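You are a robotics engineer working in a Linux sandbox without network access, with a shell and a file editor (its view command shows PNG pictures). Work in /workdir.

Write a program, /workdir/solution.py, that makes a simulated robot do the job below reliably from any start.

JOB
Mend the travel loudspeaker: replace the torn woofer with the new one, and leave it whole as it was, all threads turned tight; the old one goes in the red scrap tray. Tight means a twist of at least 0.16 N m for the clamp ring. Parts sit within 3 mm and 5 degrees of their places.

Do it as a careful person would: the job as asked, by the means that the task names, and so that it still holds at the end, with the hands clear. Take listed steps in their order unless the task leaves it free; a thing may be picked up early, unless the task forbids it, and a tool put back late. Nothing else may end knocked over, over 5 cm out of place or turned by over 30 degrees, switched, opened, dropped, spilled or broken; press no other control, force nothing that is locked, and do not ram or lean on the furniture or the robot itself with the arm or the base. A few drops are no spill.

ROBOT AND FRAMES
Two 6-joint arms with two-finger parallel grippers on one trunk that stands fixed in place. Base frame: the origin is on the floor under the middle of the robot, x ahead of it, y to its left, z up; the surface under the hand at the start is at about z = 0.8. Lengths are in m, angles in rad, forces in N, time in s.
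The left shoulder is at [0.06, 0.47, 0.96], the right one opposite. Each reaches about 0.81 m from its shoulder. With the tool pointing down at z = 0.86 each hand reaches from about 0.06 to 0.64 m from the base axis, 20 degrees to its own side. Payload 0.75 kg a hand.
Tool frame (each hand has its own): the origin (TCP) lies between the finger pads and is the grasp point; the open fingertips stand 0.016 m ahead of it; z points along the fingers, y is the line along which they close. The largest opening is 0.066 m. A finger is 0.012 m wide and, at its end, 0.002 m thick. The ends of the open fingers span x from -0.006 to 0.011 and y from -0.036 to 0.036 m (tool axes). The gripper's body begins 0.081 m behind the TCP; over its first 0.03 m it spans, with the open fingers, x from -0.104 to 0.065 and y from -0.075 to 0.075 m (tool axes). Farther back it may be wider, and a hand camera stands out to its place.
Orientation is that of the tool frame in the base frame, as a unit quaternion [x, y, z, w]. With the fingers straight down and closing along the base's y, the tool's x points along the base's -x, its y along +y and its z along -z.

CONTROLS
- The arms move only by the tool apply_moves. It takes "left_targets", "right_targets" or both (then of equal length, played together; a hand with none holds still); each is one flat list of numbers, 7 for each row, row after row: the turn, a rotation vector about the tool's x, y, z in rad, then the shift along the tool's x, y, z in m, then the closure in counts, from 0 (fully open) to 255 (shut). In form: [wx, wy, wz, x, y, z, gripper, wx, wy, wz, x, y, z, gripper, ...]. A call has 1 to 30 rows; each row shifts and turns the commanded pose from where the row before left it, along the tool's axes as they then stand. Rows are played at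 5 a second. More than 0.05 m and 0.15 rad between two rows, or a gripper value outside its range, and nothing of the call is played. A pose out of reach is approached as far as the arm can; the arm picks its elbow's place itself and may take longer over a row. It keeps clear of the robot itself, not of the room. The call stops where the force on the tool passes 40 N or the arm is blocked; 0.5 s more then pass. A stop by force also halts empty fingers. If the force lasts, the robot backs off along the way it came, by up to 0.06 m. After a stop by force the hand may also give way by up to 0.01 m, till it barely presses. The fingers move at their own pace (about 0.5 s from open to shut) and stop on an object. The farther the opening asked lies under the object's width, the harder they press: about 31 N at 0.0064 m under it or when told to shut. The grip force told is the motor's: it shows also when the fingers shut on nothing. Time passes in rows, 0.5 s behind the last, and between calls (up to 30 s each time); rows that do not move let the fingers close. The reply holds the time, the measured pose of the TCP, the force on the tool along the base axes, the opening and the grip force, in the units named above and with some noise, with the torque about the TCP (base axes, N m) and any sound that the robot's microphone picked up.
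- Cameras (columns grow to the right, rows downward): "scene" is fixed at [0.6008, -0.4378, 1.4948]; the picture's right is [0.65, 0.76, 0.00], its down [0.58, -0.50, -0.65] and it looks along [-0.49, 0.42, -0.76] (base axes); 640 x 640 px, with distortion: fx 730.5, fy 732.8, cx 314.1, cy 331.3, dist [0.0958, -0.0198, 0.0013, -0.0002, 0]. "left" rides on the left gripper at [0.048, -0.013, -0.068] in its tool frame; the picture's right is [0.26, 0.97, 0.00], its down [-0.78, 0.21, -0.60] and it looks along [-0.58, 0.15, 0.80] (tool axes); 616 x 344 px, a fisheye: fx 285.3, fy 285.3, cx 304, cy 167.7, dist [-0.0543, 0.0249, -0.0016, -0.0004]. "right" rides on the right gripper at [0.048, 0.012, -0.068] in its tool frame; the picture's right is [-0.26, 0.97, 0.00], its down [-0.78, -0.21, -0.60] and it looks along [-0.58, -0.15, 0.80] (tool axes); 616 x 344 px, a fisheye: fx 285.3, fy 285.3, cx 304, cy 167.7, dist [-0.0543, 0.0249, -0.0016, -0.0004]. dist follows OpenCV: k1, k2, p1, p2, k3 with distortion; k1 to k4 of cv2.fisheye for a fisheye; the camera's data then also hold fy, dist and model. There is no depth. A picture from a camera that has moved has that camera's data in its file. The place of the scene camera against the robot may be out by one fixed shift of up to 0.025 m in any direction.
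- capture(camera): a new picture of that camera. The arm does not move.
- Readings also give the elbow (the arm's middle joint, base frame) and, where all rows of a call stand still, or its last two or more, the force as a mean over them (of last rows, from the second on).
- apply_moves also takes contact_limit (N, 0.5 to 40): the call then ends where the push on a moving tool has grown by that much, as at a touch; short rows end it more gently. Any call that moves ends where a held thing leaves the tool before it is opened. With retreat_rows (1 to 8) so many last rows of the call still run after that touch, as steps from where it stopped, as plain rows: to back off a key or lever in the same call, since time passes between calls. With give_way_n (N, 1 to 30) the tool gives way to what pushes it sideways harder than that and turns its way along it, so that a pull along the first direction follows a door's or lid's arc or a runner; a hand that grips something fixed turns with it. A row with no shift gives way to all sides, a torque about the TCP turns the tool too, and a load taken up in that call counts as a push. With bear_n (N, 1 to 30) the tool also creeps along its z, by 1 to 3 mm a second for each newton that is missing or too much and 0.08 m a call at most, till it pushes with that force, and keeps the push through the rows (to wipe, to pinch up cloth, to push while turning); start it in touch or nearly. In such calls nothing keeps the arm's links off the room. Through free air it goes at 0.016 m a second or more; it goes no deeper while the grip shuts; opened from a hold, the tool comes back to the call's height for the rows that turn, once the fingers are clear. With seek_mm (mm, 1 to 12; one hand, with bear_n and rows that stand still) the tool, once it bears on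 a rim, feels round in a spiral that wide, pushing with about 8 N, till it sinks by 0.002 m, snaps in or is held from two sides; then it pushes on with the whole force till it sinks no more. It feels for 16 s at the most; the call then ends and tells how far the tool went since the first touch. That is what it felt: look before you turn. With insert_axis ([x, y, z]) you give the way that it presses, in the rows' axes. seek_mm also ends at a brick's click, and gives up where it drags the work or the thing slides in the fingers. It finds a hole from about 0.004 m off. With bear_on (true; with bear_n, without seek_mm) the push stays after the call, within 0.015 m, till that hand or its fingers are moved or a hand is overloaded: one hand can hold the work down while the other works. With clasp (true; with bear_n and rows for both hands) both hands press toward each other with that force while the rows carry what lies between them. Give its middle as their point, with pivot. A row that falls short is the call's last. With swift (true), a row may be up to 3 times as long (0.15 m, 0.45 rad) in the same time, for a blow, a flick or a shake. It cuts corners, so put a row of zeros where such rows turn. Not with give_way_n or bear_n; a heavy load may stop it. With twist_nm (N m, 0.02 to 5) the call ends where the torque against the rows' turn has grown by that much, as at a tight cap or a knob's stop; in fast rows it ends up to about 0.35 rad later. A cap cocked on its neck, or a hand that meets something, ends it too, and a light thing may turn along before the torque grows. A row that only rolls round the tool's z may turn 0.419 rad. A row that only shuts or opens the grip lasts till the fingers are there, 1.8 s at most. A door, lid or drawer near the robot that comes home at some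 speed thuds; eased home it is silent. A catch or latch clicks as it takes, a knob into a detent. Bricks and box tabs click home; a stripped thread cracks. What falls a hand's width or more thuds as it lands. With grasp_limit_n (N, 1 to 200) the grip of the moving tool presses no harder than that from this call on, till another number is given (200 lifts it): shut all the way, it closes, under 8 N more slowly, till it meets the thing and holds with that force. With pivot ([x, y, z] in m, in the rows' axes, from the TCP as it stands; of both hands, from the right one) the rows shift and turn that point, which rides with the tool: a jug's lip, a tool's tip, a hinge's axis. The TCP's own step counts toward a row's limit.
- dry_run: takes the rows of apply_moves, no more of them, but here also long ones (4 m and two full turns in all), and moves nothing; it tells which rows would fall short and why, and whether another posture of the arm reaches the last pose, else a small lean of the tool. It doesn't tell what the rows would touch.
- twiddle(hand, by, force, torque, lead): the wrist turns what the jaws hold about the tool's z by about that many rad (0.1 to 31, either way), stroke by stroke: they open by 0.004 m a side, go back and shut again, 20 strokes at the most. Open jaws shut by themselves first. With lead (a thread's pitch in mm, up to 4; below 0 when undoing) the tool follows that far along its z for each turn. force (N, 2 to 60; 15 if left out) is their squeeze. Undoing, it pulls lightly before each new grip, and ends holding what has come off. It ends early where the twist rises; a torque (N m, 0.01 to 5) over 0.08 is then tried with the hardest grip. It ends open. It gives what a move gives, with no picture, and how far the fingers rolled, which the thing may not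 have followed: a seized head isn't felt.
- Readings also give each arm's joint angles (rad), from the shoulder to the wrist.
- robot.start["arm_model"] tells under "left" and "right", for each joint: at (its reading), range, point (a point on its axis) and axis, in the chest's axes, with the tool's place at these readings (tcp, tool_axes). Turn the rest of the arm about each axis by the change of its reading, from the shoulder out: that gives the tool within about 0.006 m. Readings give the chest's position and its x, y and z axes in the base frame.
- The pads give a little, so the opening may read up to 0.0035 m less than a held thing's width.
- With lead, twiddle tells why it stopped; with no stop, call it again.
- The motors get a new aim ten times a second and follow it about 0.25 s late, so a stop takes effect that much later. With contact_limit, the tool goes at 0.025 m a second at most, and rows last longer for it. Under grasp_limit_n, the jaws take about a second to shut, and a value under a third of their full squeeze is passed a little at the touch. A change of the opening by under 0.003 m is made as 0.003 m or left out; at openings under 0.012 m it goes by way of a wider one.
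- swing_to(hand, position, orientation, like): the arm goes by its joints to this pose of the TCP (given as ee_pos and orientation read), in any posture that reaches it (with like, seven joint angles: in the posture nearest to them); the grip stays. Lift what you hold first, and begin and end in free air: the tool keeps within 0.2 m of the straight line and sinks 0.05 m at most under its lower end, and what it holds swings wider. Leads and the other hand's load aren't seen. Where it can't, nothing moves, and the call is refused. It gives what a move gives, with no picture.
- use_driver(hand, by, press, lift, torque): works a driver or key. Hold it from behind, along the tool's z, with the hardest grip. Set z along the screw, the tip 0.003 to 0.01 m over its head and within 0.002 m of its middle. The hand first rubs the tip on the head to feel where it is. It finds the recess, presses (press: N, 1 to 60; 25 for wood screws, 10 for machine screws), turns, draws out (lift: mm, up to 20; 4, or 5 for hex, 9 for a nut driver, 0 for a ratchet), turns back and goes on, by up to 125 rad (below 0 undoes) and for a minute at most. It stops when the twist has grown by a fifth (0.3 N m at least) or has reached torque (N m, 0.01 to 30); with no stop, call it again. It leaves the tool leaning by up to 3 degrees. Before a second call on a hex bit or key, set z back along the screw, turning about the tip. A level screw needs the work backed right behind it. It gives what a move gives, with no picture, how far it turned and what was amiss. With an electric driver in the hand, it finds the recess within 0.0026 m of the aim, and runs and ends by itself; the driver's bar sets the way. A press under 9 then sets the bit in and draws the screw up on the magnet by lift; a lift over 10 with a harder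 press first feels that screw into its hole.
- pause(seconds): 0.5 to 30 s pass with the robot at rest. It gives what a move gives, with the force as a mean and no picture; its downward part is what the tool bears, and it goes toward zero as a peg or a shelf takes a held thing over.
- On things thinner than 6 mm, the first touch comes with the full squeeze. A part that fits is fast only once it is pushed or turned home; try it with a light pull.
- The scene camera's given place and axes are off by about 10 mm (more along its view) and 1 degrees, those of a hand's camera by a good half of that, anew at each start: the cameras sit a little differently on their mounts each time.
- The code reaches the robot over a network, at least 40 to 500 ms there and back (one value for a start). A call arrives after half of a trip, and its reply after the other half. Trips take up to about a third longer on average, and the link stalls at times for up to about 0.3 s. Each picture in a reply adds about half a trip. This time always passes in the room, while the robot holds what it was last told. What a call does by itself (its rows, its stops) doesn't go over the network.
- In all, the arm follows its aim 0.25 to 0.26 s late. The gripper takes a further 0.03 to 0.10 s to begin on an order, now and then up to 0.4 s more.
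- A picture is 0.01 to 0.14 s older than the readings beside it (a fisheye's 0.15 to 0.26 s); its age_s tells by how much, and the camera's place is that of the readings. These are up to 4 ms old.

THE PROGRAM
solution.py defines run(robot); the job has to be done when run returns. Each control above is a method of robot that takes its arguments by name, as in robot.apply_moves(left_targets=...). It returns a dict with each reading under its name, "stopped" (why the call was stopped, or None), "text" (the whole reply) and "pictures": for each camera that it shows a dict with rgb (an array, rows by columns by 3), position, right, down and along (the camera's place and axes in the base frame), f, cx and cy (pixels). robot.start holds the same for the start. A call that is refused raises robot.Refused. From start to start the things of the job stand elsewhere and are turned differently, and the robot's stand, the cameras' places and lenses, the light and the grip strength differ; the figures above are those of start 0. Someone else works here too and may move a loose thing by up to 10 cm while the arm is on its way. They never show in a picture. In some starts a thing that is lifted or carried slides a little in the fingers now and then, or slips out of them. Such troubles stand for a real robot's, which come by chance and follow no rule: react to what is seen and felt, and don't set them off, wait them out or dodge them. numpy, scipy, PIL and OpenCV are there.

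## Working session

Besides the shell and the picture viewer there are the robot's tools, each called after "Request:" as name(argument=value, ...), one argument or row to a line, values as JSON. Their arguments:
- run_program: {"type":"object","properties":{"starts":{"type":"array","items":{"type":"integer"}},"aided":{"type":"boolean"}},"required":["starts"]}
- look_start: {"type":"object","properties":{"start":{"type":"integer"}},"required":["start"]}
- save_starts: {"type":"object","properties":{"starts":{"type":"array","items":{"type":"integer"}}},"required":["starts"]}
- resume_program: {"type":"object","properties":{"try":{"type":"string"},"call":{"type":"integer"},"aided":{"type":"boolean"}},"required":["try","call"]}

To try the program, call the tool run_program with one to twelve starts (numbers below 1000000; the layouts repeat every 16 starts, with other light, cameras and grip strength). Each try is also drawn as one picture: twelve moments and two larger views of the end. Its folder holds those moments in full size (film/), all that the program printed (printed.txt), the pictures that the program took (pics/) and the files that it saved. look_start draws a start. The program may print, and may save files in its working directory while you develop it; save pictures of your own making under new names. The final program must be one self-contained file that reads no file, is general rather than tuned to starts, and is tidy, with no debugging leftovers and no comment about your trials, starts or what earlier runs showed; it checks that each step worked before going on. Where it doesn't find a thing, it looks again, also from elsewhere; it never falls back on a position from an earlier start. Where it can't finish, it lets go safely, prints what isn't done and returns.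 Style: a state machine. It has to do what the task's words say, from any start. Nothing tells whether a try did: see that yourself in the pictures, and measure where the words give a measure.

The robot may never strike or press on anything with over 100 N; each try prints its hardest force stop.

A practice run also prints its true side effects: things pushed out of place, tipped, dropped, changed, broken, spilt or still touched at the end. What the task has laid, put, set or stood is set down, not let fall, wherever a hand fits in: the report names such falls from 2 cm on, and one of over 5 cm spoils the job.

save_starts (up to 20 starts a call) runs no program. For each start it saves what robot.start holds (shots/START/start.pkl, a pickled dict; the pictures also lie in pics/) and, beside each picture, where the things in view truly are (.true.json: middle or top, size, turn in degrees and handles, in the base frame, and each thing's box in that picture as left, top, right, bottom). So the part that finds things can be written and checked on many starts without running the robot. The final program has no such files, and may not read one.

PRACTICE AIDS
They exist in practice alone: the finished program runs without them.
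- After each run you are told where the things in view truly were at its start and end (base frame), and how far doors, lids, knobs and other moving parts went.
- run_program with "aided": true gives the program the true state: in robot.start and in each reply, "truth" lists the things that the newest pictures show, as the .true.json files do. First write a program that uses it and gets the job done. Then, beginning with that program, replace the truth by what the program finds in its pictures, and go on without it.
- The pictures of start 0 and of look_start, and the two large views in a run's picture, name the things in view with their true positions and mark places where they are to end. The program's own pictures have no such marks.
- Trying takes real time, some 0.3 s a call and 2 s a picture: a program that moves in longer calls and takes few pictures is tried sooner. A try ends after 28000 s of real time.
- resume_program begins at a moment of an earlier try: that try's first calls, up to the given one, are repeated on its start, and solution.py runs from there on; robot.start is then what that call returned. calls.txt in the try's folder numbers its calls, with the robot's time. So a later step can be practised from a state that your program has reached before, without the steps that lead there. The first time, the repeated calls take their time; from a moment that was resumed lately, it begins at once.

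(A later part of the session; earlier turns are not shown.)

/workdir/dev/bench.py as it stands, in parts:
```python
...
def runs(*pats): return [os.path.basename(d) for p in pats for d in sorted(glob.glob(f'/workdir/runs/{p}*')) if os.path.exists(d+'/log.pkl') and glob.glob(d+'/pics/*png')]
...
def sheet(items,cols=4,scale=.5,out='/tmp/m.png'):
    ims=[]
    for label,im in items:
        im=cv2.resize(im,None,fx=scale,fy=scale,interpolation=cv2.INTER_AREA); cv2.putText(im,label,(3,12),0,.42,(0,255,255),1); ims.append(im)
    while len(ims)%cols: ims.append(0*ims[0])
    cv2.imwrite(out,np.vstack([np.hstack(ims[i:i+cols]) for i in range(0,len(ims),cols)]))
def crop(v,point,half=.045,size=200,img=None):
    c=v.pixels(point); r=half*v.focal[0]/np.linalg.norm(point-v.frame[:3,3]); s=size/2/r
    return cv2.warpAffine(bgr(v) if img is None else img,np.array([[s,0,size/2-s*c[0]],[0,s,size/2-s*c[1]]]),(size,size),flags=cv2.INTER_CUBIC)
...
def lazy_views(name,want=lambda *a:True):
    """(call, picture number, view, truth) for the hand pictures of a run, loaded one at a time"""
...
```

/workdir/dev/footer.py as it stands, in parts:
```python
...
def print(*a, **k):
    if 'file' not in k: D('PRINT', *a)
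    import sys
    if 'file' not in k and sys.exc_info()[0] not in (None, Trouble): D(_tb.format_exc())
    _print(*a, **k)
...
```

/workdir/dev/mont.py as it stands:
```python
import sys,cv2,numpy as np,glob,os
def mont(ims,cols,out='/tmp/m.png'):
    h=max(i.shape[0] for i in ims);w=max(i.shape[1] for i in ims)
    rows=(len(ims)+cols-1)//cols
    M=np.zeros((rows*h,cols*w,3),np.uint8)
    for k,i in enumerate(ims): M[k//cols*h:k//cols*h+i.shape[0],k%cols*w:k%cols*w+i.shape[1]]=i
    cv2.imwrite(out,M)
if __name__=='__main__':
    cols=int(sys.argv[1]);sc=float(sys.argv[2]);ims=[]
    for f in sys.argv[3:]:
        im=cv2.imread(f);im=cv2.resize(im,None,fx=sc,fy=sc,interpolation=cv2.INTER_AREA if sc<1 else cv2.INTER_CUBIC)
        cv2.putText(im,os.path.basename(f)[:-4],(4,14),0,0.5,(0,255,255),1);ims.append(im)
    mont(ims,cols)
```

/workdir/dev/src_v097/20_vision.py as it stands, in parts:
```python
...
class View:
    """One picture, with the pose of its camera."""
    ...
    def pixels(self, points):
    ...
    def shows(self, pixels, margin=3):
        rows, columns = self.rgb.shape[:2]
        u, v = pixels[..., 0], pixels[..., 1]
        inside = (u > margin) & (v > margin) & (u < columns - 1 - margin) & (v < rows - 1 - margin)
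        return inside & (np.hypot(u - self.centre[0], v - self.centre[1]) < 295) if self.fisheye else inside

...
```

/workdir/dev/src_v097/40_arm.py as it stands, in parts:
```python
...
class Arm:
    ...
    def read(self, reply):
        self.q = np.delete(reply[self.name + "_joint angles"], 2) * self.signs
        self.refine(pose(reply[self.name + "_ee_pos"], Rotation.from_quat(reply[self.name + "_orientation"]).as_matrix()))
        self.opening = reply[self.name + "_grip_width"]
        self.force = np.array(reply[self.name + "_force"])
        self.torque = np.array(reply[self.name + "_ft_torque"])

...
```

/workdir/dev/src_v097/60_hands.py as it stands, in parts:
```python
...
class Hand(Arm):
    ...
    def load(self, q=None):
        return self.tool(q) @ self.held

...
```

```bash
cd /workdir/dev/src; sed -n 340,700p 70_repair.py
```

```text
    def fetch(self, part, targets):
        """Pick the part up for these targets; where no hand reaches both ends, it is handed over by way of the bench."""
        cell = self.cell
        stance = plan_move(cell, part, cell.frame_of(part), targets)
        if stance is None:
            relay = easiest(grasp for hand in self.hands for grasp in hand.grasps(part, cell.frame_of(part), FULL_LEANS))
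            if relay:
                relay.hand.pick(part, relay)
                relay.hand.put_down(self.hands, lambda poses: plan_move(cell, part, poses[0], targets) and poses)
                stance = plan_move(cell, part, cell.frame_of(part), targets)
        if stance is None:
            raise Trouble(f"the {part.name} is out of reach")
        stance.hand.pick(part, stance)
        return stance.hand

    def sight_seat(self, hand, yaw, reach):
        """The seat of the held part, by sight, turned to that yaw."""
        known, seat = self.cell.seat(hand.part), hand.sight_case(reach)[0] @ pose(Z * hand.part.seat)
        if apart(known[:3, 3], seat[:3, 3]) > reach:
            raise Trouble("the speaker has moved")
        return flat_pose(*seat[:3, 3], yaw)

    def aim_at_case(self, hand, targets, height):
        """Bring the held part that much over its seat, by sight; returns the seat's pose."""
        yaw = yaw_of(hand.bring_over(targets, height + 0.008))
        for reach in (0.03, 0.012):
            seat = self.sight_seat(hand, yaw, reach)
            hand.settle(hand.holding_at(seat, height), 0.0012, 0.002)
        return seat

    def drag_case(self, goal):
        """Slide the case over the bench to that pose, by its outermost part."""
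        cell, part = self.cell, self.cell.outermost()
        way = goal @ inverse(cell.case)
        stance = easiest(grasp for hand in self.hands for grasp in hand.grasps(part, cell.frame_of(part), LEANS)
                         if posture_ok(hand.joints_for(way @ grasp.tool, grasp.q)))
        if stance is None:
            raise Trouble("no hand can slide the speaker")
        hand = stance.hand
        hand.other.park()
        hand.reach_for(part, stance)
        hand.clasp(part)
        held = inverse(hand.tool()) @ cell.case
        beyond = 0.003 * unit(gap(goal, cell.case)[:3])
        try:
            hand.move(shifted(goal, beyond) @ inverse(held), 0.005, rest=1)
        finally:
            cell.note(SPEAKER, hand.tool() @ held)
        hand.release()
        hand.rise()
        cell.sight_case(hand, hand.look(), 0.03)

    def slide(self):
        self.drag_case(shifted(self.cell.case, plan_slide(self.cell, self.spare)))

    def slide_back(self):
        self.drag_case(self.home)

    # ------------------------------------------------ taking the speaker apart

    def pull_grille(self):
        cell = self.cell
        plan = plan_pull(cell)
        if plan is None:
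            self.spare += 0.015
            raise Trouble("the hands can't both reach the speaker")
        grip, hold, spot = plan
        puller, holder = grip.hand, hold.hand
        puller.park()
        known, axes = cell.case, hold.tool[:3, :3]
        holder.hover(hold.tool, 0.04)
        case, _ = holder.sight_case(0.03)
        if apart(case[:3, 3], known[:3, 3]) > 0.01:
            raise Trouble("the speaker has moved")
        holder.set_opening(0.0)
        holder.touch(placed(apply(case, spot), axes, lowest_corner(axes)))
        holder.push(-Z * CASE_PRESS)
        frame = puller.reach_for(GRILLE, grip)
        puller.clasp(GRILLE)
        start = puller.tool()
        self.prise(puller, frame[:3, 3])
        puller.take_up(GRILLE, inverse(start) @ frame)
        puller.check_grip()
        holder.rise()
        holder.park()
        holder.set_opening(WIDEST)
        puller.check_load(puller.look())
        puller.put_down([puller, self.nearest(cell.case[:3, 3])])

    def prise(self, puller, top):
        """Rock the grille round, pulling ever harder, till it comes and can be lifted without catching."""
        start, puller.heard = puller.tool(), ""
        for force in (5, 7, 9, 11, 13, 15, 17, 19):
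            puller.push(Z * force, top, ROCKING)
            if "pop" in puller.heard or puller.tool()[2, 3] > start[2, 3] + 0.008:
                puller.move(shifted(start, Z * 0.035), 0.005, rest=1)
                if puller.force[2] > -7.5:
                    return
        raise Trouble("the grille has not come off")

    def grip_ring(self, worker, roll):
        """Take the ring squarely from above, with the wrist at about that roll, and bear down on it; returns its pose."""
        cell = self.cell
        roll -= np.copysign(0.3 * (len(worker.shunned) % 3), roll)      # after a failure, the view should be another
        if worker.holds(RING):
            worker.release()
            worker.rise(RING.grip + 0.01)
            worker.roll_to(roll)
            cell.case_may_have_moved(0.003)
        else:
            worker.other.park()
            self.over_ring(worker, roll, 0.025)
        for _ in range(3):
            ring = worker.sight(RING, 0.03)
            grasp = grasp_pose(RING, ring, hand_axes(heading_of(worker.tool()), 0), 0.001)
            if apart(grasp[:3, 3], worker.tool()[:3, 3]) < 0.008:
                worker.move(shifted(grasp, Z * (RING.grip + 0.006)), rest=1)
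                worker.settle(grasp)
                worker.clasp(RING)
                worker.push(-Z * self.ring_press)
                return worker.gripped(RING, ring)
            if overreach(cell, cell.case[:3, 3]) > 0.008:
                break
            self.over_ring(worker, roll, 0.015)
        raise Trouble("the speaker has moved")

    def over_ring(self, worker, roll, height):
        top = shifted(self.cell.seat(RING), Z * (RING.grip + height))
        q = worker.joints_for(grasp_pose(RING, top, hand_axes(0, 0), 0.0))
        worker.travel(None if q is None else np.r_[q[:5], roll])

    def unscrew(self):
        worker = self.nearest(self.cell.case[:3, 3])
        for _ in range(8):
            ring = self.grip_ring(worker, STROKE if self.threaded else 0.0)
            if self.threaded:
                stroke = np.clip(self.threaded, 2.2, STROKE + worker.q[5])
                begun = self.break_loose(worker, ring) if self.threaded == RING_THREAD else 0.0
                worker.screw(ring[:3, 3], begun - stroke)
                self.threaded = max(self.threaded - stroke, 0.0)
            if not self.threaded:
                if self.lift_ring(worker, ring):
                    worker.put_down([worker])
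                    return
                self.threaded = np.pi
        raise Trouble("the ring does not come free")

    def break_loose(self, worker, ring):
        """Undo the ring slowly until it runs lightly; returns how far it has turned."""
        worker.screw(ring[:3, 3], -0.35, 0.04)
        twists = []
        for _ in range(3):
            worker.screw(ring[:3, 3], -0.08, 0.04)
            twists.append(abs(worker.torque[2]))
        if np.mean(twists) > 0.22:
            self.press_harder()
            raise Trouble("the case turns with the ring")
        return 0.35 + 0.08 * len(twists)

    def lift_ring(self, worker, ring):
        """Lift the ring off its thread; if the case comes along, set it back."""
        cell = self.cell
        ring, start = worker.gripped(RING, ring), worker.tool()
        worker.move(shifted(start, Z * 0.012), 0.002, rest=1)
        lift, view = worker.tool() @ inverse(start), worker.look()
        outline = case_outline(NECK, [(RING, lift @ ring)])
        standing, lifted = (fit_outline(view, case, outline, spread(0.002, 0.002, 3, 5)) for case in (cell.case, lift @ cell.case))
        if lifted and lifted.frame[2, 3] > TABLE + 0.005 and lifted.support > 10 + (standing.support if standing else 0):
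            worker.move(start, 0.002, rest=1)
            return False
        worker.take_up(RING, inverse(start) @ ring)
        worker.rise(0.018)
        worker.check_load(worker.look())
        return True

    def scrap(self):
        cell = self.cell
        hand = self.fetch(TORN, scrap_poses(cell.frames[TRAY], cell.frame_of(TORN)))
        for _ in range(3):
            known = cell.frames[TRAY]
            target = hand.bring_over(scrap_poses(known, hand.load()), 0.035)
            view = hand.look()
            hand.check_load(view)
            shift = gap(hand.sight(TRAY, 0.03, view), known)[:3]
            if np.linalg.norm(shift) < 0.015:
                hand.lower(shifted(target, shift))
                hand.let_go()
                hand.rise()
                hand.sight(TORN, 0.015)
                return
        raise Trouble("the tray keeps moving")

    # ------------------------------------------------ putting it together

    def sits_right(self, hand, part, play):
        """Whether the part is that near its seat; if it doesn't seem so, a second look from elsewhere decides."""
        for again in (False, True):
            if again:
                hand.go_to_view(self.cell.seat(part)[:3, 3], 0.14, [hand.q])
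            case, view = hand.sight_case()
            seat = case @ pose(Z * part.seat)
            seen = see_part(view, part, seat, 0.01, 0.003, 5)
            if seen and play.allows(inverse(seat) @ seen.frame):
                if part is RING and not shows_cone(view, case @ pose(Z * NEW.seat)):
                    self.cell.lose(NEW)
                return True
        return False

    def check_seat(self, hand, part):
        if not self.sits_right(hand, part, SEATED[part]):
            self.cell.lose(part)
        self.seated.add(part)

    def insert(self):
        targets = turns_of(self.cell.seat(NEW))
        hand = self.fetch(NEW, targets)
        hand.lower(self.aim_at_case(hand, targets, 0.023), 0.0007)
        hand.let_go()
        self.cell.where[NEW] = Place.CASE
        hand.rise(0.015)
        self.check_seat(hand, NEW)

    def ease_on(self, hand, seat, height):
        """Let the ring or grille slide out of a light grip just over the neck: it finds its seat best by itself."""
        part = hand.part
        hand.settle(hand.holding_at(seat, height), 0.0007, 0.0015)
        hand.squeeze(2)
        for _ in range(3):
            seat = self.sight_seat(hand, yaw_of(seat), 0.008)
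            if apart(seat[:3, 3], hand.load()[:3, 3]) < 0.0007:
                break
            hand.settle(hand.holding_at(seat, height), 0.0005, 0.0015)
        hand.loosen()
        hand.part, self.cell.where[part] = None, Place.CASE
        self.cell.case_may_have_moved(0.003)

    def seat_ring(self):
        targets = turns_of(self.cell.seat(RING))
        hand = self.fetch(RING, targets)
        self.ease_on(hand, self.aim_at_case(hand, targets, THREAD_LENGTH + 0.02), THREAD_LENGTH + RELEASE_HEIGHT)
        hand.rise(0.008)
        self.check_seat(hand, RING)

    def tighten(self):
        worker = self.nearest(self.cell.case[:3, 3])
        friction = worker.roll_friction()
        for _ in range(7):
            ring = self.grip_ring(worker, -STROKE)
            if worker.screw(ring[:3, 3], STROKE - worker.q[5], twist_nm=0.12) and self.try_twist(worker, friction):
                self.threaded = RING_THREAD
                worker.release()
                worker.rise(0.02)
                if not self.sits_right(worker, RING, RING_TIGHT):
                    self.seated -= {RING, NEW}
                    raise Trouble("the ring is tight before it is down, so it or the woofer sits askew")
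                self.fastened.add(RING)
                self.stood = self.cell.case
                return
        self.seated.discard(RING)
        raise Trouble("the ring has not taken the thread")

    def try_twist(self, worker, friction):
        """Turn the ring on in small steps; tells whether it takes the full twist, and to spare, at three or more of them."""
        ring, surplus = self.grip_ring(worker, 0.0), 0.0
        for _ in range(16):
            worker.screw(ring[:3, 3], 0.045)
            surplus += np.clip(worker.torque[2] - friction - RING_TWIST, 0, 0.12)
            if surplus > 0.33:
                return True
        self.press_harder()
        return False

    def press_harder(self):
        self.ring_press = min(self.ring_press + 3, 18)

    def fit_grille(self):
        targets = turns_of(self.cell.seat(GRILLE), 6)
        hand = self.fetch(GRILLE, targets)
        seat = self.aim_at_case(hand, targets, 0.025)
        self.stood = self.cell.case
        self.ease_on(hand, seat, RELEASE_HEIGHT)
        hand.rise(0.022)
        self.check_seat(hand, GRILLE)

    def press_grille(self):
        cell = self.cell
        if not STILL.allows(inverse(self.stood) @ cell.case):
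            self.fastened.discard(RING)
            raise Trouble("the case has been jolted, which can loosen the ring")
        top = cell.seat(GRILLE)[:3, 3]
        stance = easiest(press for hand in self.hands for press in hand.presses(top, LEANS, cell.solids([SPEAKER, NECK])))
        if stance is None:
            raise Trouble("the grille is out of reach")
        hand, axes = stance.hand, stance.tool[:3, :3]
        hand.other.park()
        hand.hover(stance.tool, 0.03)
        top = hand.sight(GRILLE, 0.03)[:3, 3]
        hand.set_opening(0.0)
        hand.touch(placed(top, axes, TIP))
        hand.heard = ""
        for force in range(12, 40, 4):
            hand.push(-Z * force, top)
            if "snap" in hand.heard:
                break
        hand.rise()
        hand.set_opening(WIDEST)
        if not self.sits_right(hand, GRILLE, GRILLE_SNAPPED if "snap" in hand.heard else GRILLE_HOME):
            self.seated.discard(GRILLE)
            raise Trouble("the grille has not gone home")
        self.fastened.add(GRILLE)

    def check(self):
        """A last look at the tray, since others work here too; then the hands go clear."""
        cell = self.cell
        hand = self.nearest(cell.frames[TRAY][:3, 3])
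        if hand.go_to_view(cell.frames[TRAY][:3, 3], 0.2):
            view = hand.look()
            hand.sight(TRAY, 0.03, view)
            hand.sight(TORN, 0.03, view)
        for hand in self.hands:
            hand.park()
        self.checked = cell.where[TORN] is Place.TRAY


def run(robot):
    Repair(robot).run()
```

```bash
cd /workdir/dev/src; cat 60_hands.py
```

```text
# ---------------------------------------------------------------- the hands among the things

PARKED = np.array([0.0, -0.35, 2.0, 0.0, 1.3, 0.0])
FREE_HEIGHT = TABLE + 0.085         # an empty hand travels above everything on the near part of the bench
CARRY_HEIGHT = TABLE + 0.035        # a part is carried low, and raised only over what is in its way
LEANS = np.radians([0, -10, 10, -20, 20, -30, 30])
FULL_LEANS = np.radians([0, -15, 15, -30, 30, -45, 45])
ON_EDGE = np.pi / 2


@dataclass
class Stance:
    """A pose that a hand can take up, and how awkward it is."""
    hand: "Hand"
    tool: np.ndarray
    q: np.ndarray
    opening: float
    balls: np.ndarray
    room: float
    cost: float


def easiest(stances):
    return min(filter(None, stances), key=lambda stance: stance.cost, default=None)


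def by_ease(stances):
    return sorted(filter(None, stances), key=lambda stance: stance.cost)


def opening_for(part, frame):
    """For a fallen part the fingers open no wider than they must."""
    return WIDEST if upright(frame) else min(2 * part.radius + 0.012, WIDEST)


def likeness(q, postures):
    return sum(max(0.0, 1 - np.linalg.norm((q - other) * [1, 1, 1, 1.2, 1.2, 0.6])) for other in postures)


def turns_of(frame, count=12):
    return [frame @ flat_pose(0, 0, 0, 2 * np.pi * index / count) for index in range(count)]


class Hand(Arm):
    """An arm that finds its way among the things, and takes and places them by sight."""

    def __init__(self, cell, name):
        super().__init__(cell.robot, name, cell.robot.start)
        self.cell = cell
        self.sightings = 0
        self.part = None
        self.held = None        # the held part's frame in the tool's
        self.askew = False      # whether it may have tipped in the fingers by an unknown angle
        self.shunned = []       # joint readings at which a step has failed

    def stretch(self, point):
        return apart(point, self.chain.shoulder)

    def load(self, q=None):
        return self.tool(q) @ self.held

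    # ------------------------------------------------ choosing poses

    def stance(self, tool, solids, opening=WIDEST, laden=False):
        q = self.joints_for(tool)
        if tool[2, 2] > -0.64 or not (posture_ok(q) and posture_ok(self.joints_for(shifted(tool, Z * 0.035)))):
            return None
        balls = arm_balls(self, q, opening)
        room = solid_gap(balls, solids)
        slant = np.arccos(min(-tool[2, :3] @ unit(TIP - self.mount[:3, 3]), 1))
        cost = ((np.pi - tilt_of(tool)) ** 2 + 0.3 * slant ** 2 + 0.1 * abs(q[3]) + 0.01 * q[5] ** 2
                + 25 * max(0.0, 0.015 - room) + max(0.0, 0.9 - q[2]) + max(0.0, 0.6 - q[4])
                + 0.5 * likeness(q, self.shunned))
        if apart(tool[:3, 3], self.cell.case[:3, 3]) < 0.02:    # the case is hidden under the camera, and behind a load
            along = tool[:3, 0] @ self.cell.case[:3, 0]
            cost += 0.6 * max(0.0, along - 0.3, laden * (-1.5 * along - 0.35))
        return Stance(self, tool, q, opening, balls, room, cost) if room > 0.002 else None

    def grasps(self, part, frame, leans):
        """Stances round the part, the easiest first."""
        solids, headings = self.cell.obstacles(part, frame), HEADINGS
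        if np.sin(tilt_of(frame)) > 0.2:
            headings = np.arctan2(frame[1, 2], frame[0, 2]) + np.array([0, np.pi])
        tools = [grasp_pose(part, frame, hand_axes(*angles)) for angles in grid(headings, leans)]
        return by_ease(self.stance(tool, solids, opening_for(part, frame)) for tool in tools)

    def pinches(self, part, frame):
        """Stances round a fallen part from any side, rather with a finger at either end of it than askew."""
        tools = [pinch_pose(part, frame, hand_axes(*angles)) for angles in grid(HEADINGS, FULL_LEANS)]
        found = by_ease(self.stance(tool, self.cell.obstacles(part, frame), opening_for(part, frame)) for tool in tools)
        for stance in found:
            stance.cost += 3 * abs((stance.tool[:2, :2].T @ frame[:2, 2]).prod())
        return found

    def presses(self, spot, leans, solids):
        """Stances with the shut fingertips on the spot."""
        axes = [hand_axes(*angles) for angles in grid(HEADINGS, leans)]
        return list(filter(None, [self.stance(placed(spot, each, lowest_corner(each)), solids, 0.0) for each in axes]))

    def placing(self, part, held, targets, start):
        """The easiest stance with the part, held like that, at one of the targets; the grille rather at the first."""
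        solids = self.cell.obstacles(part, targets[0])
        found = [self.stance(target @ inverse(held), solids, laden=True) for target in targets]
        for index, stance in enumerate(found):
            if stance:
                stance.cost += 0.03 * abs(stance.q[5] - start[5]) + 0.5 * (part is GRILLE and index > 0)
        return easiest(found)

    # ------------------------------------------------ getting about

    def balls(self, q):
        balls = arm_balls(self, q, self.opening)
        if self.part:
            rim = circle(8) * (self.part.radius - 0.006)
            rims = np.r_[rim - Z * 0.006, rim - Z * (self.part.height - 0.006)]
            balls = np.r_[balls, np.c_[apply(self.load(q), rims), np.full(16, 0.006 + 0.012 * self.askew)]]
        return balls

    def raised(self, q, lift):
        return q - np.eye(6)[1] * lift / max(0.15, self.stretch(self.tool(q)[:3, 3]))

    def route(self, waypoints):
        """A way through the joints, raised at the shoulder over whatever lies on it."""
        path, solids = [self.q], self.cell.solids()
        for goal in waypoints:
            distance = np.linalg.norm(gap(self.tool(goal), self.tool(path[-1]))[:3])
            count = int(max((abs(goal - path[-1]) / [1, 1, 1, 1, 1, 1.2]).max() / 0.1, distance / 0.025)) + 1
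            path += list(np.linspace(path[-1], goal, count + 1)[1:])
        path = np.array(path)
        high = path.copy()
        for _ in range(2):
            floor = CARRY_HEIGHT if self.part else FREE_HEIGHT
            high = np.array([self.raised(q, lift_needed(self.balls(q), solids, floor, 0.012)) for q in high])
        high[:, 1] = path[:, 1] - ndimage.maximum_filter1d(path[:, 1] - high[:, 1], 3)
        return [*high, path[-1]]

    def gap_to_other(self, path):
        return ball_gap(np.array([self.balls(q) for q in path]), self.other.balls(self.other.q)).min()

    def travel(self, goal):
        """Through free air to these joint readings, drawn in on the way where the other hand is near."""
        if goal is None or joint_room(goal) < 0.02:
            raise Trouble(f"the {self.name} arm can't reach its next pose")
        start_in, goal_in = (q + (PARKED - q) * [0, 0.45, 0.45, 0, 0, 0] for q in (self.q, goal))
        best = (min(0.004, self.gap_to_other([self.q]) - 0.005), None)
        for detour in ([], [goal_in], [start_in], [start_in, goal_in]):
            path = self.route(detour + [goal])
            if self.gap_to_other(path) > best[0] + 0.002:
                best = (self.gap_to_other(path), path)
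            if best[0] > 0.03:
                break
        if best[1] is None:
            raise Trouble("the hands are in each other's way")
        self.follow(best[1], rest=1)

    def hover(self, tool, height):
        self.travel(self.joints_for(shifted(tool, Z * height)))

    def rise(self, height=0.03):
        """Straight up; where the arm is too stretched for that, by the shoulder alone."""
        self.follow(self.line(shifted(self.tool(), Z * height), 0.005) or [self.raised(self.q, height)], rest=1)

    def park(self):
        goal = np.r_[PARKED[:5], np.clip(self.q[5], -1.5, 1.5)]
        if abs(self.q - goal).max() > 0.1:
            self.travel(goal)

    # ------------------------------------------------ looking

    def viewpoints(self, point, distance):
        """Joint readings at which the camera sees the point past the fingertips, each with the view's slant."""
        camera = self.mount[:3, 3]
        sight = unit(TIP + X * 0.008 - camera)
        for angles in grid(HEADINGS, FULL_LEANS):
            axes = hand_axes(*angles)
            q = self.joints_for(placed(point, axes, camera + sight * distance))
            if posture_ok(q, 0.15) and not lift_needed(self.balls(q), [], FREE_HEIGHT, 0.0):
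                yield q, np.arccos(min(-(axes @ sight)[2], 1))

    def go_to_view(self, point, distance, unlike=()):
        """Bring the camera near the point, in a posture that differs from those in `unlike`; False if out of reach."""
        def cost(choice):
            q, slant = choice
            return slant ** 2 + 0.25 * abs(q - self.q).max() + 0.1 * abs(q[3]) + 3 * likeness(q, unlike)

        for farther in (1.0, 1.25, 1.6, 2.0):
            choices = list(self.viewpoints(point, distance * farther))
            if choices:
                self.other.park()
                self.travel(min(choices, key=cost)[0])
                return True
        return False

    def check_grip(self):
        if not self.holds(self.part):
            raise Trouble(f"the {self.part.name} has slipped from the fingers")

    def check_load(self, view):
        """Make sure that the part is still held, and measure how it now sits in the fingers."""
        self.check_grip()
        if self.part is TORN or not upright(self.load()):
            return
        seen = see_part(view, self.part, self.load(), 0.008, 0.006, 3)
        self.askew = seen is None
        if seen:
            tilted = tilt_of(seen.frame) > np.radians(1.5 if self.part is GRILLE else 4)
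            self.held = inverse(self.tool()) @ (seen.frame if tilted else levelled(seen.frame))

    def sight_case(self, reach=0.012):
        """Look at the case, and at what the hand holds; returns the case's pose and the view."""
        view = self.look()
        if self.part:
            self.check_load(view)
        case = self.cell.sight_case(self, view, reach, [(self.part, self.load())] if self.part else [])
        if case is None:
            self.cell.lose(SPEAKER)
        return case, view

    def sight(self, part, reach, view=None):
        """The pose of a part that lies on the bench or in the tray, or sits in the case."""
        cell, seated = self.cell, part is NECK or self.cell.where[part] is Place.CASE
        if seated and (part in (NECK, TORN) or cell.untouched(part)):
            return self.sight_case(reach)[0] @ pose(Z * part.seat)
        view = view or self.look()
        if seated:
            case = cell.sight_case(self, view, reach)
            seen = see_part(view, part, cell.seat(part), 0.008, 0.003, 3)
            if seen and (case is not None or apart(seen.frame[:3, 3], cell.case[:3, 3]) < 0.007):
                return levelled(seen.frame)
            cell.lose(SPEAKER if case is None else part)
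        if part is TORN or cell.astray(part):
            slack = 0.2 * (cell.where[part] is Place.TRAY)      # against the red, its colours are proof enough
            frame = locate([view], part, cell.frames[part], min(reach, 0.02), any_tilt=False, edge_slack=slack)
        else:
            seen = see_part(view, part, cell.frames[part], reach, 0.002, 2) or cell.spot(view, part)
            frame = seen.frame if seen else None
        if frame is None:
            cell.lose(part)
        cell.note(part, frame)
        return levelled(frame) if upright(frame) else frame

    def inspect(self, part, guess):
        """The pose of a part that may lie anyhow, from close views from two sides; or None."""
        views, postures = [], []
        while len(views) < 2 and self.go_to_view(middle_of(part, guess), 0.17, postures):
            postures.append(self.q.copy())
            views.append(self.look())
            self.cell.sight_case(self, views[-1])
            self.cell.map_bench(views[-1])
        return identify(views, part, guess) if views else None

    # ------------------------------------------------ taking and placing

    def touch(self, tool):
        self.settle(shifted(tool, Z * 0.008), 0.0015, 0.003)
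        self.move(shifted(tool, -Z * 0.002), step=0.003, rest=1)

    def reach_for(self, part, stance, tool_for=grasp_pose):
        """Bring the open fingers round the part, and return its pose. A fallen part stays in sight if they come lengthwise."""
        known, axes = self.cell.frame_of(part), stance.tool[:3, :3]
        back = Z if upright(known) else axes[:, 2] / axes[2, 2]
        top = known[2, 3] + (0.0 if upright(known) else extent(part, known[:3, 2])[1])
        depth = top - apply(stance.tool, lowest_corner(axes))[2]
        if stance.opening < WIDEST:
            self.set_opening(stance.opening)
        self.travel(self.joints_for(shifted(stance.tool, back * (depth + 0.025))))
        frame = self.sight(part, 0.03)
        if apart(frame[:3, 3], known[:3, 3]) > 0.02:
            raise Trouble(f"the {part.name} stands elsewhere than planned for")
        self.move(shifted(tool_for(part, frame, axes), back * (depth + 0.007)), rest=1)
        above, frame = frame, self.sight(part, 0.01)
        if apart(frame[:3, 3], above[:3, 3]) > 0.008:
            raise Trouble(f"the {part.name} has moved")
        grasp = tool_for(part, frame, axes)
        if not upright(frame) and apply(grasp, lowest_corner(axes))[2] < foot_of(part, frame) + 0.002:
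            self.touch(grasp)
        else:
            self.settle(grasp)
        return frame

    def clasp(self, part):
        self.grip()
        if not self.holds(part):
            raise Trouble(f"the fingers have not closed on the {part.name}")

    def gripped(self, part, known):
        """The pose of a part that the fingers have closed on, which may have shifted it a little."""
        seen = see_part(self.look(), part, known, 0.008, 0.003, 3)
        return levelled(seen.frame) if seen else known

    def take_up(self, part, held):
        self.part, self.held, self.askew = part, held, False
        self.cell.where[part] = Place.HAND
        self.cell.handled.add(part)

    def pick(self, part, stance):
        self.other.park()
        frame = self.reach_for(part, stance)
        self.clasp(part)
        self.take_up(part, held_frame(self.tool(), frame))
        self.rise()
        self.check_load(self.look())

    def holding_at(self, frame, height=0.0):
        """The tool's pose at which the held part is that much above the frame."""
        return shifted(frame, Z * height) @ inverse(self.held)

    def bring_over(self, targets, height):
        """Carry the part above the easiest of the targets, which is returned."""
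        stance = self.placing(self.part, self.held, targets, self.q)
        if stance is None:
            raise Trouble(f"the {self.name} arm can't bring the {self.part.name} to its place")
        self.hover(stance.tool, height)
        return stance.tool @ self.held

    def lower(self, frame, across=0.003):
        """Lower the part to the frame, and on until it bears on something."""
        self.settle(self.holding_at(frame, 0.006), across, 0.003)
        for depth in (0.006, 0.011, 0.016):
            self.move(self.holding_at(frame, -depth), step=0.003, rest=1)
            if self.load()[2, 3] > frame[2, 3] - depth + 0.0035:
                return

    def let_go(self):
        part, frame = self.part, self.load()
        self.release()
        self.part = None
        self.cell.note(part, frame)

    def draw_back(self):
        """Let go of whatever isn't being carried, and rise clear of the things."""
        self.relax()
        if self.part and not self.holds(self.part):
            part = self.part
            self.let_go()
            self.cell.where[part] = Place.UNKNOWN
        elif self.part:
            self.squeeze()
        elif self.closure and self.opening > 0.01:
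            self.release()
        if lift_needed(self.balls(self.q), self.cell.solids(), TABLE + 0.02, 0.008):
            self.rise()

    def put_down_here(self):
        """Lower the held part till it bears on whatever is under it, and let go."""
        while self.tool()[2, 3] > TABLE:
            height = self.tool()[2, 3]
            self.move(shifted(self.tool(), -Z * 0.015), 0.005, rest=1)
            if self.tool()[2, 3] > height - 0.005:
                break
        self.let_go()
        self.rise()

    def choose_spot(self, hands, suitable):
        """A bare spot for the held part and its poses there: upright if it can be, else on its edge, else as it is."""
        for tilt, room in grid([0.0, ON_EDGE, tilt_of(self.load())], [0.012, 0.0]):
            for spot in islice(self.cell.free_spots(self.part, hands), 8 if room else 60):
                targets = resting(self.part, spot, tilt)
                stance = self.placing(self.part, self.held, targets, self.q)
                if stance and stance.room > room and (targets := suitable(targets)):
                    if self.placing(self.part, self.held, targets, self.q):
                        return spot, targets
        raise Trouble(f"there is no room to set the {self.part.name} down")

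    def put_down(self, hands, suitable=list):
        """Set the held part down where it is handy for these hands, in one of the poses that `suitable` picks out."""
        cell = self.cell
        spot, targets = self.choose_spot(hands, suitable)
        target = self.bring_over(targets, CARRY_HEIGHT - TABLE)
        view = self.look()
        self.check_load(view)
        cell.notice(view)
        if min(solid.distance(spot) for solid in cell.solids()) < self.part.radius + 0.008:
            raise Trouble(f"the spot for the {self.part.name} is taken")
        bare, cell.bare = cell.bare, cell.bare & (apart(MAP, spot) > 0.015)     # if this fails, it isn't tried again
        self.lower(target)
        cell.bare = bare
        self.let_go()
        self.rise()
```

```bash
cd /workdir/dev; cat bench.py; cat e52.py; cat e51.py; cat ed.py; cat build.sh; cp /tmp/edge.pkl /workdir/dev/edge.pkl; ls -la edge.pkl
```

```text
# bench.py : helpers to replay vision on all saved hand pictures
exec(open('/workdir/dev/lab.py').read())
NAMES={GRILLE:'round grille',RING:'clamp ring',TORN:'torn woofer',NEW:'new woofer',TRAY:'scrap tray'}
def runs(*pats): return [os.path.basename(d) for p in pats for d in sorted(glob.glob(f'/workdir/runs/{p}*')) if os.path.exists(d+'/log.pkl') and glob.glob(d+'/pics/*png')]
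def true_top(T,part):
    t=T[NAMES[part]]; return flat_pose(*(np.array(t['centre'])+Z*part.height/2),np.radians(t['yaw']))
def sheet(items,cols=4,scale=.5,out='/tmp/m.png'):
    ims=[]
    for label,im in items:
        im=cv2.resize(im,None,fx=scale,fy=scale,interpolation=cv2.INTER_AREA); cv2.putText(im,label,(3,12),0,.42,(0,255,255),1); ims.append(im)
    while len(ims)%cols: ims.append(0*ims[0])
    cv2.imwrite(out,np.vstack([np.hstack(ims[i:i+cols]) for i in range(0,len(ims),cols)]))
def crop(v,point,half=.045,size=200,img=None):
    c=v.pixels(point); r=half*v.focal[0]/np.linalg.norm(point-v.frame[:3,3]); s=size/2/r
    return cv2.warpAffine(bgr(v) if img is None else img,np.array([[s,0,size/2-s*c[0]],[0,s,size/2-s*c[1]]]),(size,size),flags=cv2.INTER_CUBIC)
def finger_cover(v,tool,opening,points):
    """share of the points that the fingers hide (rough)"""
    eye=v.frame[:3,3]; b=hand_balls(opening,np.zeros(3))[7:]; c=apply(tool,b[:,:3]); d=unit(points-eye)
    t=((c-eye)@d.T).T; dist=np.linalg.norm(eye+d[:,None]*t[...,None]-c,axis=2)
    return (dist<b[:,3]*.8).any(1).mean()

def lazy_views(name,want=lambda *a:True):
    """(call, picture number, view, truth) for the hand pictures of a run, loaded one at a time"""
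    d=glob.glob(f'/workdir/runs/{name}*')[0]
    LOG,V=pickle.load(open(d+'/log.pkl','rb'))
    caps=[(i,r['pictures'][k['camera']]) for i,(m,k,r) in enumerate(LOG,1) if m=='capture']
    files=sorted(glob.glob(d+'/pics/*.png'),key=lambda f:(int(os.path.basename(f).split('_')[0]),f))[-len(caps):]
    for pic,name,frame,tool,opening,truth in V:
        if not want(pic,truth,opening,tool): continue
        p=dict(caps[pic-1][1]);p['rgb']=cv2.imread(files[pic-1])[...,::-1]
        v=View(p,frame); mask_fingers(v,tool,opening)
        yield caps[pic-1][0],pic,v,truth


# data: lay the grille on its edge, then on its face, and take pictures of it (places from the truth)
class _Done(BaseException): pass
def _true(): t = _NOW['truth']['round grille']; return np.array(t['centre']), t['tilt']
def _flip(self, tilt, rng):
    cell = self.cell; source = cell.frames[GRILLE]
    spots = list(islice(cell.free_spots(GRILLE, [self.nearest(source[:3, 3])]), 60))
    for k in rng.permutation(len(spots))[:12]:
        targets = resting(GRILLE, spots[k], tilt); plans = []
        for hand in self.hands:
            for take in hand.grasps(GRILLE, source, np.radians([-45, 45]))[:12]:
                held = inverse(take.tool) @ source
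                held = held @ flat_pose(0, 0, 0, wrap(np.arctan2(-held[1, 0], held[1, 1]), np.pi))
                if give := hand.placing(GRILLE, held, targets, take.q):
                    take.cost += give.cost; plans.append(take)
        if plans: break
    else: raise Trouble('no flip plan')
    stance = easiest(plans); hand = stance.hand; hand.other.park()
    if upright(source): frame = hand.reach_for(GRILLE, stance)
    else:
        sight, hand.sight = hand.sight, lambda *a: source
        try: frame = hand.reach_for(GRILLE, stance)
        finally: del hand.sight
    hand.clasp(GRILLE); held = inverse(hand.tool()) @ frame
    hand.take_up(GRILLE, held @ flat_pose(0, 0, 0, wrap(np.arctan2(-held[1, 0], held[1, 1]), np.pi))); hand.rise()
    target = hand.bring_over(targets, 0.03); hand.lower(target); hand.let_go(); hand.rise()
    D('FLIPPED', tilt, TR()); return hand
def _views(self, rng):
    cell = self.cell; c = middle_of(GRILLE, cell.frames[GRILLE]); postures = []
    for d in (0.24, 0.17, 0.17, 0.17, 0.28):
        hand = self.nearest(c)
        if hand.go_to_view(c + (d > .2) * np.r_[rng.normal(0, .04, 2), 0], d, postures):
            postures.append(hand.q.copy()); cell.sight_case(hand, hand.look()); c = _true()[0]
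    for hand in self.hands: hand.park()
    v = cell.scene(); _VIEWS.append((_NOW['pic'], 'scene', v.frame, pose(v.frame[:3, 3] + Z * 5), 0.066, _NOW['truth']))
    c, tilt = _true(); f = cell.frames[GRILLE]
    axes = about_y(np.pi) if tilt > 170 else f[:3, :3]
    cell.frames[GRILLE] = placed(c, axes, -Z * GRILLE.height / 2); D('VIEWED', axes[:, 2] * 100, TR())
def unscrew(self):
    rng = np.random.default_rng(_NOW['n'])
    try:
        for tilt in (np.pi / 2, 2.85):
            _flip(self, tilt, rng); _views(self, rng)
    except Trouble as e: D('harness', e); self.recover()
    raise _Done()
Repair.unscrew = unscrew
_rr = Repair.run
def _rr2(self):
    try: _rr(self)
    except _Done: pass
Repair.run = _rr2


# lay the grille on its face again and again, forget where it is, and let the program find it and stand it up
PATIENCE = 22
_C = dict(n=0); CYCLES = 2
def flip(self):
    cell = self.cell; rng = np.random.default_rng(_NOW['n'])
    global LEANS
    for tilt in (np.pi / 2, 2.8):
        source = cell.frames[GRILLE]; keep, LEANS = LEANS, np.radians([-45, 45])
        if tilt < 2 and not upright(source): LEANS = keep; continue
        spots = list(islice(cell.free_spots(GRILLE, [self.nearest(source[:3, 3])]), 120)); stance = None
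        for k in rng.permutation(len(spots))[:12]:
            targets = resting(GRILLE, spots[k], tilt)
            if stance := plan_move(cell, GRILLE, source, targets): break
        LEANS = keep
        if not stance: raise Trouble('no flip plan')
        hand = stance.hand; hand.pick(GRILLE, stance)
        target = hand.bring_over(targets, 0.03); hand.lower(target); hand.let_go(); hand.rise()
        cell.where[GRILLE] = Place.UNKNOWN
        if tilt > 2: cell.frames[GRILLE] = cell.seat(GRILLE)
        D('FLIPPED', tilt, TR()); self.search()
def unscrew(self):
    _C['n'] += 1
    try: flip(self)
    except Trouble as e: D('harness', e); self.recover()
Repair.unscrew = unscrew
_due = Repair.due
def due(self):
    d = _due(self)
    return [] if d[0] is State.UNSCREW and _C['n'] >= CYCLES else d
Repair.due = due
def sub(f, a, b):
    f='/workdir/dev/src/'+f if '/' not in f else f
    s=open(f).read(); assert s.count(a)==1, (f,s.count(a),a); open(f,'w').write(s.replace(a,b))
def between(f, a, b, new):
    """replace from marker a up to (not including) marker b"""
    f='/workdir/dev/src/'+f if '/' not in f else f
    s=open(f).read(); assert s.count(a)==1,(f,s.count(a),a); i=s.index(a); j=len(s) if b is None else s.index(b,i+1); open(f,'w').write(s[:i]+new+s[j:])
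ARM,HANDS,REPAIR,CELL,THINGS,VISION,SPACE='40_arm.py','60_hands.py','70_repair.py','50_cell.py','30_things.py','20_vision.py','45_space.py'
#!/bin/bash
# build.sh -> final (no footer);  build.sh dbg -> with footer;  build.sh dev/eN.py -> experiment + footer;  CK=file.pkl embeds a checkpoint
cd /workdir
if [ -z "$1" ]; then cat dev/src/*.py > solution.py
elif [ "$1" = dbg ]; then cat dev/src/*.py dev/footer.py > solution.py
else cat dev/src/*.py "$@" dev/footer.py > solution.py; fi
if [ -n "$CK" ]; then echo "_STATE = '$(base64 -w0 $CK)'" >> solution.py; fi
python3 -m py_compile solution.py
python3 - <<'P'
import ast,collections
c=collections.Counter(n.name for n in ast.parse(open('/workdir/solution.py').read()).body if isinstance(n,(ast.FunctionDef,ast.ClassDef)))
d=[k for k,v in c.items() if v>1 and k not in('run','identify')]
if d: print('DUPLICATE NAMES',d)
P
-rw-r--r-- 1 agent agent 50888284 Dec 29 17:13 edge.pkl
```

```bash
cd /workdir/dev; cat mkset.py; cat tset.py; ls *.pkl; for r in ../runs/101_*; do echo $r; ls $r | tr '\n' ' '; echo; done; nproc
```

```text
# mkset.py RUNS... : adds views of static parts (and false clues) to /tmp/set.pkl
exec(open('/workdir/dev/bench.py').read())
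rng=np.random.default_rng(0); out=[]
def pack(v): return dict(rgb=v.rgb.astype(np.uint8),**{k:v.__dict__[k] for k in ('focal','centre','dist','fisheye','frame')},clear=v.clear>.5)
for r in runs(*sys.argv[1:]):
  V=load_run(r)
  for part in (TORN,NEW,RING,GRILLE):
    groups={}
    for p in V:
        T,v=p['truth'],p['view']
        if NAMES[part] not in T or p['opening']<.06: continue
        t=T[NAMES[part]]; c=np.array(t['centre']); rim=v.pixels(c+circle(12)*part.radius)
        covered=any(NAMES[o] in T and o!=part and apart(T[NAMES[o]]['centre'],c)<.02 and T[NAMES[o]]['centre'][2]>c[2] for o in (GRILLE,RING))
        if not covered and (v.shows(rim)*sample(v.clear,rim)).mean()>.7 and np.linalg.norm(c-v.frame[:3,3])<.3 and c[2]<.87 and unit(v.frame[:3,3]-c)[2]>.65:
            groups.setdefault((*np.round(c/.004),round(t['tilt']/8)),[]).append((p,c,t['tilt']))
    for key,g in groups.items():
        odd=g[0][2]>10
        if not odd and rng.random()>(.45 if part is TORN else .2): continue
        for i in rng.permutation(len(g))[:6 if odd else 1]:
            p,c,tilt=g[i]; d=unit(p['view'].frame[:3,3]-c)
            others=[o[0] for o in g if unit(o[0]['view'].frame[:3,3]-c)@d<.95 and o[0]['arm']==p['arm']]
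            views=[p]+([others[rng.integers(len(others))]] if others else [])
            out.append(dict(part=part.name,run=r,pics=[q['pic'] for q in views],views=[pack(q['view']) for q in views],c=c,tilt=tilt))
    n=0
    for i in rng.permutation(len(V))[:6]:
        p=V[i]; T,v=p['truth'],p['view']
        if NAMES[part] not in T or p['opening']<.06 or n: continue
        c=np.array(T[NAMES[part]]['centre'])
        lp=[x for x in likely_places(v,part) if all(apart(x,T[NAMES[o]]['centre'])>.05 for o in (TORN,NEW,RING,GRILLE) if NAMES[o] in T) and v.shows(v.pixels(x),15) and x[0]>.2 and np.linalg.norm(x-v.frame[:3,3])<.35]
        if lp and rng.random()<.6: out.append(dict(part=part.name,run=r,pics=[p['pic']],views=[pack(v)],c=lp[rng.integers(len(lp))],tilt=None)); n+=1
  del V
pickle.dump(out,open('/tmp/set.pkl','wb')); print(len(out),Counter((o['part'],o['tilt'] if o['tilt'] is None else round(o['tilt']/10)*10,len(o['views'])) for o in out))
# tset.py : locate() on /tmp/set.pkl
exec(open('/workdir/dev/bench.py').read())
import multiprocessing as mp
S=pickle.load(open('/tmp/set.pkl','rb')); PARTS={p.name:p for p in (TORN,NEW,RING,GRILLE)}
def unpack(d):
    v=View.__new__(View); v.__dict__.update(d); v.rgb=v.rgb.astype(np.float32); v.clear=v.clear.astype(np.float32); return v
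def draw(v,part,f,c):
    im=bgr(v)
    for r,d,_ in PROFILES[part]:
        if d<2 or d>15.5:
            for u in v.pixels(apply(f,circle(20)*r*1e-3-Z*d*1e-3)): cv2.circle(im,tuple(np.round(u).astype(int).tolist()),0,(255,0,255) if d<2 else (0,255,0),-1)
    return crop(v,c,.04,130,img=im)
def one(a):
    i,n=a; o=S[i]; part=PARTS[o['part']]; vs=[unpack(d) for d in o['views'][:n]]; t0=time.time()
    g=pose(o['c']+Z*part.height/2+[.005,-.005,0]); f=identify(vs,part,g)
    bad=(f is not None) if o['tilt'] is None else (f is None or abs(np.degrees(tilt_of(f))-o['tilt'])>10 or np.linalg.norm(middle_of(part,f)-o['c'])>.016)
    return dict(i=i,n=n,part=part.name,tilt=o['tilt'],bad=bad,got=None if f is None else round(np.degrees(tilt_of(f))),t=time.time()-t0,im=draw(vs[0],part,g if f is None else f,o['c']))
if __name__=='__main__':
    cv2.setNumThreads(1)
    jobs=[(i,n) for i,o in enumerate(S) for n in range(1,len(o['views'])+1) if not sys.argv[1:] or o['part'][0] in sys.argv[1]]
    R=mp.Pool(2).map(one,jobs,4)
    print(sorted(Counter((r['part'][0],'F' if r['tilt'] is None else r['n'],bool(r['bad'])) for r in R).items(),key=str))
    sheet([(f"{r['part'][0]}{r['i']}/{r['n']} {r['tilt']}>{r['got']}",r['im']) for r in R if r['bad']][:30],10,1)
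edge.pkl
finger.pkl
../runs/101_start127
calls.txt ck_0002_SEARCH.pkl ck_0003_CALIBRATE.pkl ck_0017_SEARCH.pkl ck_0018_SLIDE.pkl ck_0036_PULL_GRILLE.pkl ck_0080_UNSCREW.pkl dbg.txt film film.png log.pkl pics printed.txt solution.py 
../runs/101_start130
calls.txt ck_0002_SEARCH.pkl ck_0003_CALIBRATE.pkl ck_0017_SEARCH.pkl ck_0018_PULL_GRILLE.pkl ck_0055_UNSCREW.pkl dbg.txt film film.png log.pkl pics printed.txt solution.py 
../runs/101_start135
calls.txt ck_0002_SEARCH.pkl ck_0003_CALIBRATE.pkl ck_0017_PULL_GRILLE.pkl ck_0052_UNSCREW.pkl dbg.txt film film.png log.pkl pics printed.txt solution.py 
../runs/101_start136
calls.txt ck_0002_SEARCH.pkl ck_0003_CALIBRATE.pkl ck_0017_SEARCH.pkl ck_0018_PULL_GRILLE.pkl ck_0055_UNSCREW.pkl dbg.txt film film.png log.pkl pics printed.txt solution.py 
../runs/101_start138
calls.txt ck_0002_SEARCH.pkl ck_0003_CALIBRATE.pkl ck_0017_PULL_GRILLE.pkl ck_0054_UNSCREW.pkl dbg.txt film film.png log.pkl pics printed.txt solution.py 
../runs/101_start145
calls.txt ck_0002_SEARCH.pkl ck_0003_CALIBRATE.pkl ck_0017_SEARCH.pkl ck_0018_PULL_GRILLE.pkl ck_0057_UNSCREW.pkl dbg.txt film film.png log.pkl pics printed.txt solution.py 
2
```

```bash
cd /workdir/dev; mv edge.pkl /tmp/edge_copy.pkl; cat lab.py | head -60; cat > /tmp/mkg.py <<'E'
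exec(open('/workdir/dev/bench.py').read())
def pack(v): return dict(rgb=v.rgb.astype(np.uint8),**{k:v.__dict__[k] for k in ('focal','centre','dist','fisheye','frame')},clear=v.clear>.5)
out=[]
for r in runs('101_','098_start145','099_'):
    try:
        for call,pic,v,T in lazy_views(r,lambda pic,T,op,tool: T and 'round grille' in T and T['round grille']['tilt']>20 and T['round grille']['centre'][2]<.835):
            t=T['round grille']; c=np.array(t['centre'])
            if v.shows(v.pixels(c),10): out.append(dict(run=r,pic=pic,view=pack(v),c=c,yaw=t['yaw'],tilt=t['tilt']))
    except Exception as e: print(r,e)
pickle.dump(out,open('/tmp/g101.pkl','wb'))
print(Counter((o['run'],round(o['tilt'])) for o in out))
E
python3 /tmp/mkg.py; python3 -c "
import pickle,collections
o=pickle.load(open('/tmp/edge.pkl','rb')); print(collections.Counter((x['run'],round(x['tilt'])) for x in o))"
```

```text
# dev helpers for offline work: exec(open('dev/lab.py').read())
import pickle,glob,time,sys,json,os
for _f in sorted(glob.glob('/workdir/dev/src/*.py')): exec(compile(open(_f).read(),_f,'exec'))
sys.path.insert(0,'/workdir/dev')
from mont import mont
np.set_printoptions(precision=3,suppress=True,linewidth=200)
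U=np.array([1e3,1e3,1e3,57.3,57.3,57.3])
def shot(s):
    st=pickle.load(open(f'/workdir/shots/{s}/start.pkl','rb'));d={}
    for c in ['scene','left','right']:
        for t in json.load(open(f'/workdir/shots/{s}/pics/000_{c}.true.json'))['things']: d.setdefault(t['name'],t)
    return st,d
def true_case(d):
    t=d['travel loudspeaker'];return flat_pose(*t['centre'][:2],.8,np.radians(t['yaw']))@pose(-CASE_MIDDLE)
def bgr(v): return np.ascontiguousarray(v.rgb[...,::-1].astype(np.uint8))
def load_run(name):
    """views of a run: list of dict(view, arm, tool, opening, truth, file)"""
    d=glob.glob(f'/workdir/runs/{name}*')[0]
    LOG,V=pickle.load(open(d+'/log.pkl','rb'))
    caps=[(k['camera'],r['pictures'][k['camera']]) for m,k,r in LOG if m=='capture']
    files=sorted(glob.glob(d+'/pics/*.png'),key=lambda f:(int(os.path.basename(f).split('_')[0]),f))[-len(caps):]
    out=[]
    for pic,name,frame,tool,opening,truth in V:
        p=dict(caps[pic-1][1]);p['rgb']=cv2.imread(files[pic-1])[...,::-1]
        v=View(p,frame); mask_fingers(v,tool,opening)
        out.append(dict(view=v,arm=name,tool=tool,opening=opening,truth=truth,file=os.path.basename(files[pic-1])[:-4],pic=pic))
    return out
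def rectify(v,frame,half=0.032,res=0.0001,img=None):
    a=span(half,res);g=grid(a,a);P=apply(frame,np.c_[g[:,1],-g[:,0],0*g[:,0]]);px=v.pixels(P).reshape(len(a),len(a),2).astype(np.float32)
    return cv2.remap(bgr(v) if img is None else img,px[...,0],px[...,1],cv2.INTER_CUBIC)
def plot(series, w=1500, h=230, out='/tmp/m.png'):
    """series: list of (title, [(x, y, bgr), ...])"""
    ims=[]
    for title,sets in series:
        im=np.full((h,w,3),255,np.uint8); xs=np.concatenate([s[0] for s in sets]); ys=np.concatenate([s[1] for s in sets])
        x0,x1=xs.min(),xs.max(); y0,y1=np.percentile(ys,[0.5,99.5]); y1+=1e-9
        fx=lambda x:(40+(np.asarray(x)-x0)/(x1-x0+1e-9)*(w-50)).astype(int); fy=lambda y:(h-15-(np.clip(y,y0,y1)-y0)/(y1-y0)*(h-25)).astype(int)
        st=10**np.floor(np.log10((y1-y0)/2))
        for v in np.arange(np.ceil(y0/st),y1/st)*st: cv2.line(im,(40,int(fy(v))),(w,int(fy(v))),(220,220,220)); cv2.putText(im,f'{v:g}',(0,int(fy(v))+4),0,.4,(0,0,0))
        st=10**np.floor(np.log10((x1-x0)/3))
        for v in np.arange(np.ceil(x0/st),x1/st)*st: cv2.putText(im,f'{v:g}',(int(fx(v))-8,h-2),0,.35,(0,0,0))
        for x,y,c in sets:
            for a,b in zip(fx(x),fy(y)): cv2.circle(im,(int(a),int(b)),2,c,-1)
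        cv2.putText(im,title,(45,12),0,.5,(0,0,0)); ims.append(im)
    cv2.imwrite(out,np.vstack(ims))
Counter({('101_start127', 90): 6, ('101_start130', 90): 6, ('101_start135', 90): 6, ('101_start136', 90): 6, ('101_start138', 90): 6, ('101_start145', 167): 6, ('101_start145', 180): 5})
Counter({('100_start131', 90): 34, ('100_start134', 90): 26})
```

```bash
cd /workdir/dev; cat > gl.py <<'E'
# gl.py : the fallen-grille picture set
exec(open('/workdir/dev/bench.py').read())
def unpack(d):
    v=View.__new__(View); v.__dict__.update(d); v.rgb=v.rgb.astype(np.float32); v.clear=v.clear.astype(np.float32); return v
G=pickle.load(open('/tmp/g101.pkl','rb')); E=pickle.load(open('/tmp/edge.pkl','rb'))
E
cat > /tmp/a.py <<'E'
exec(open('/workdir/dev/gl.py').read())
S=G+E[::3]
sheet([(f"{i} {o['run'][-3:]} p{o['pic']} {o['tilt']:.0f}",crop(unpack(o['view']),o['c'],.06,150)) for i,o in enumerate(S)][:60],10,1)
E
python3 /tmp/a.py
```

```text
(no output)
```

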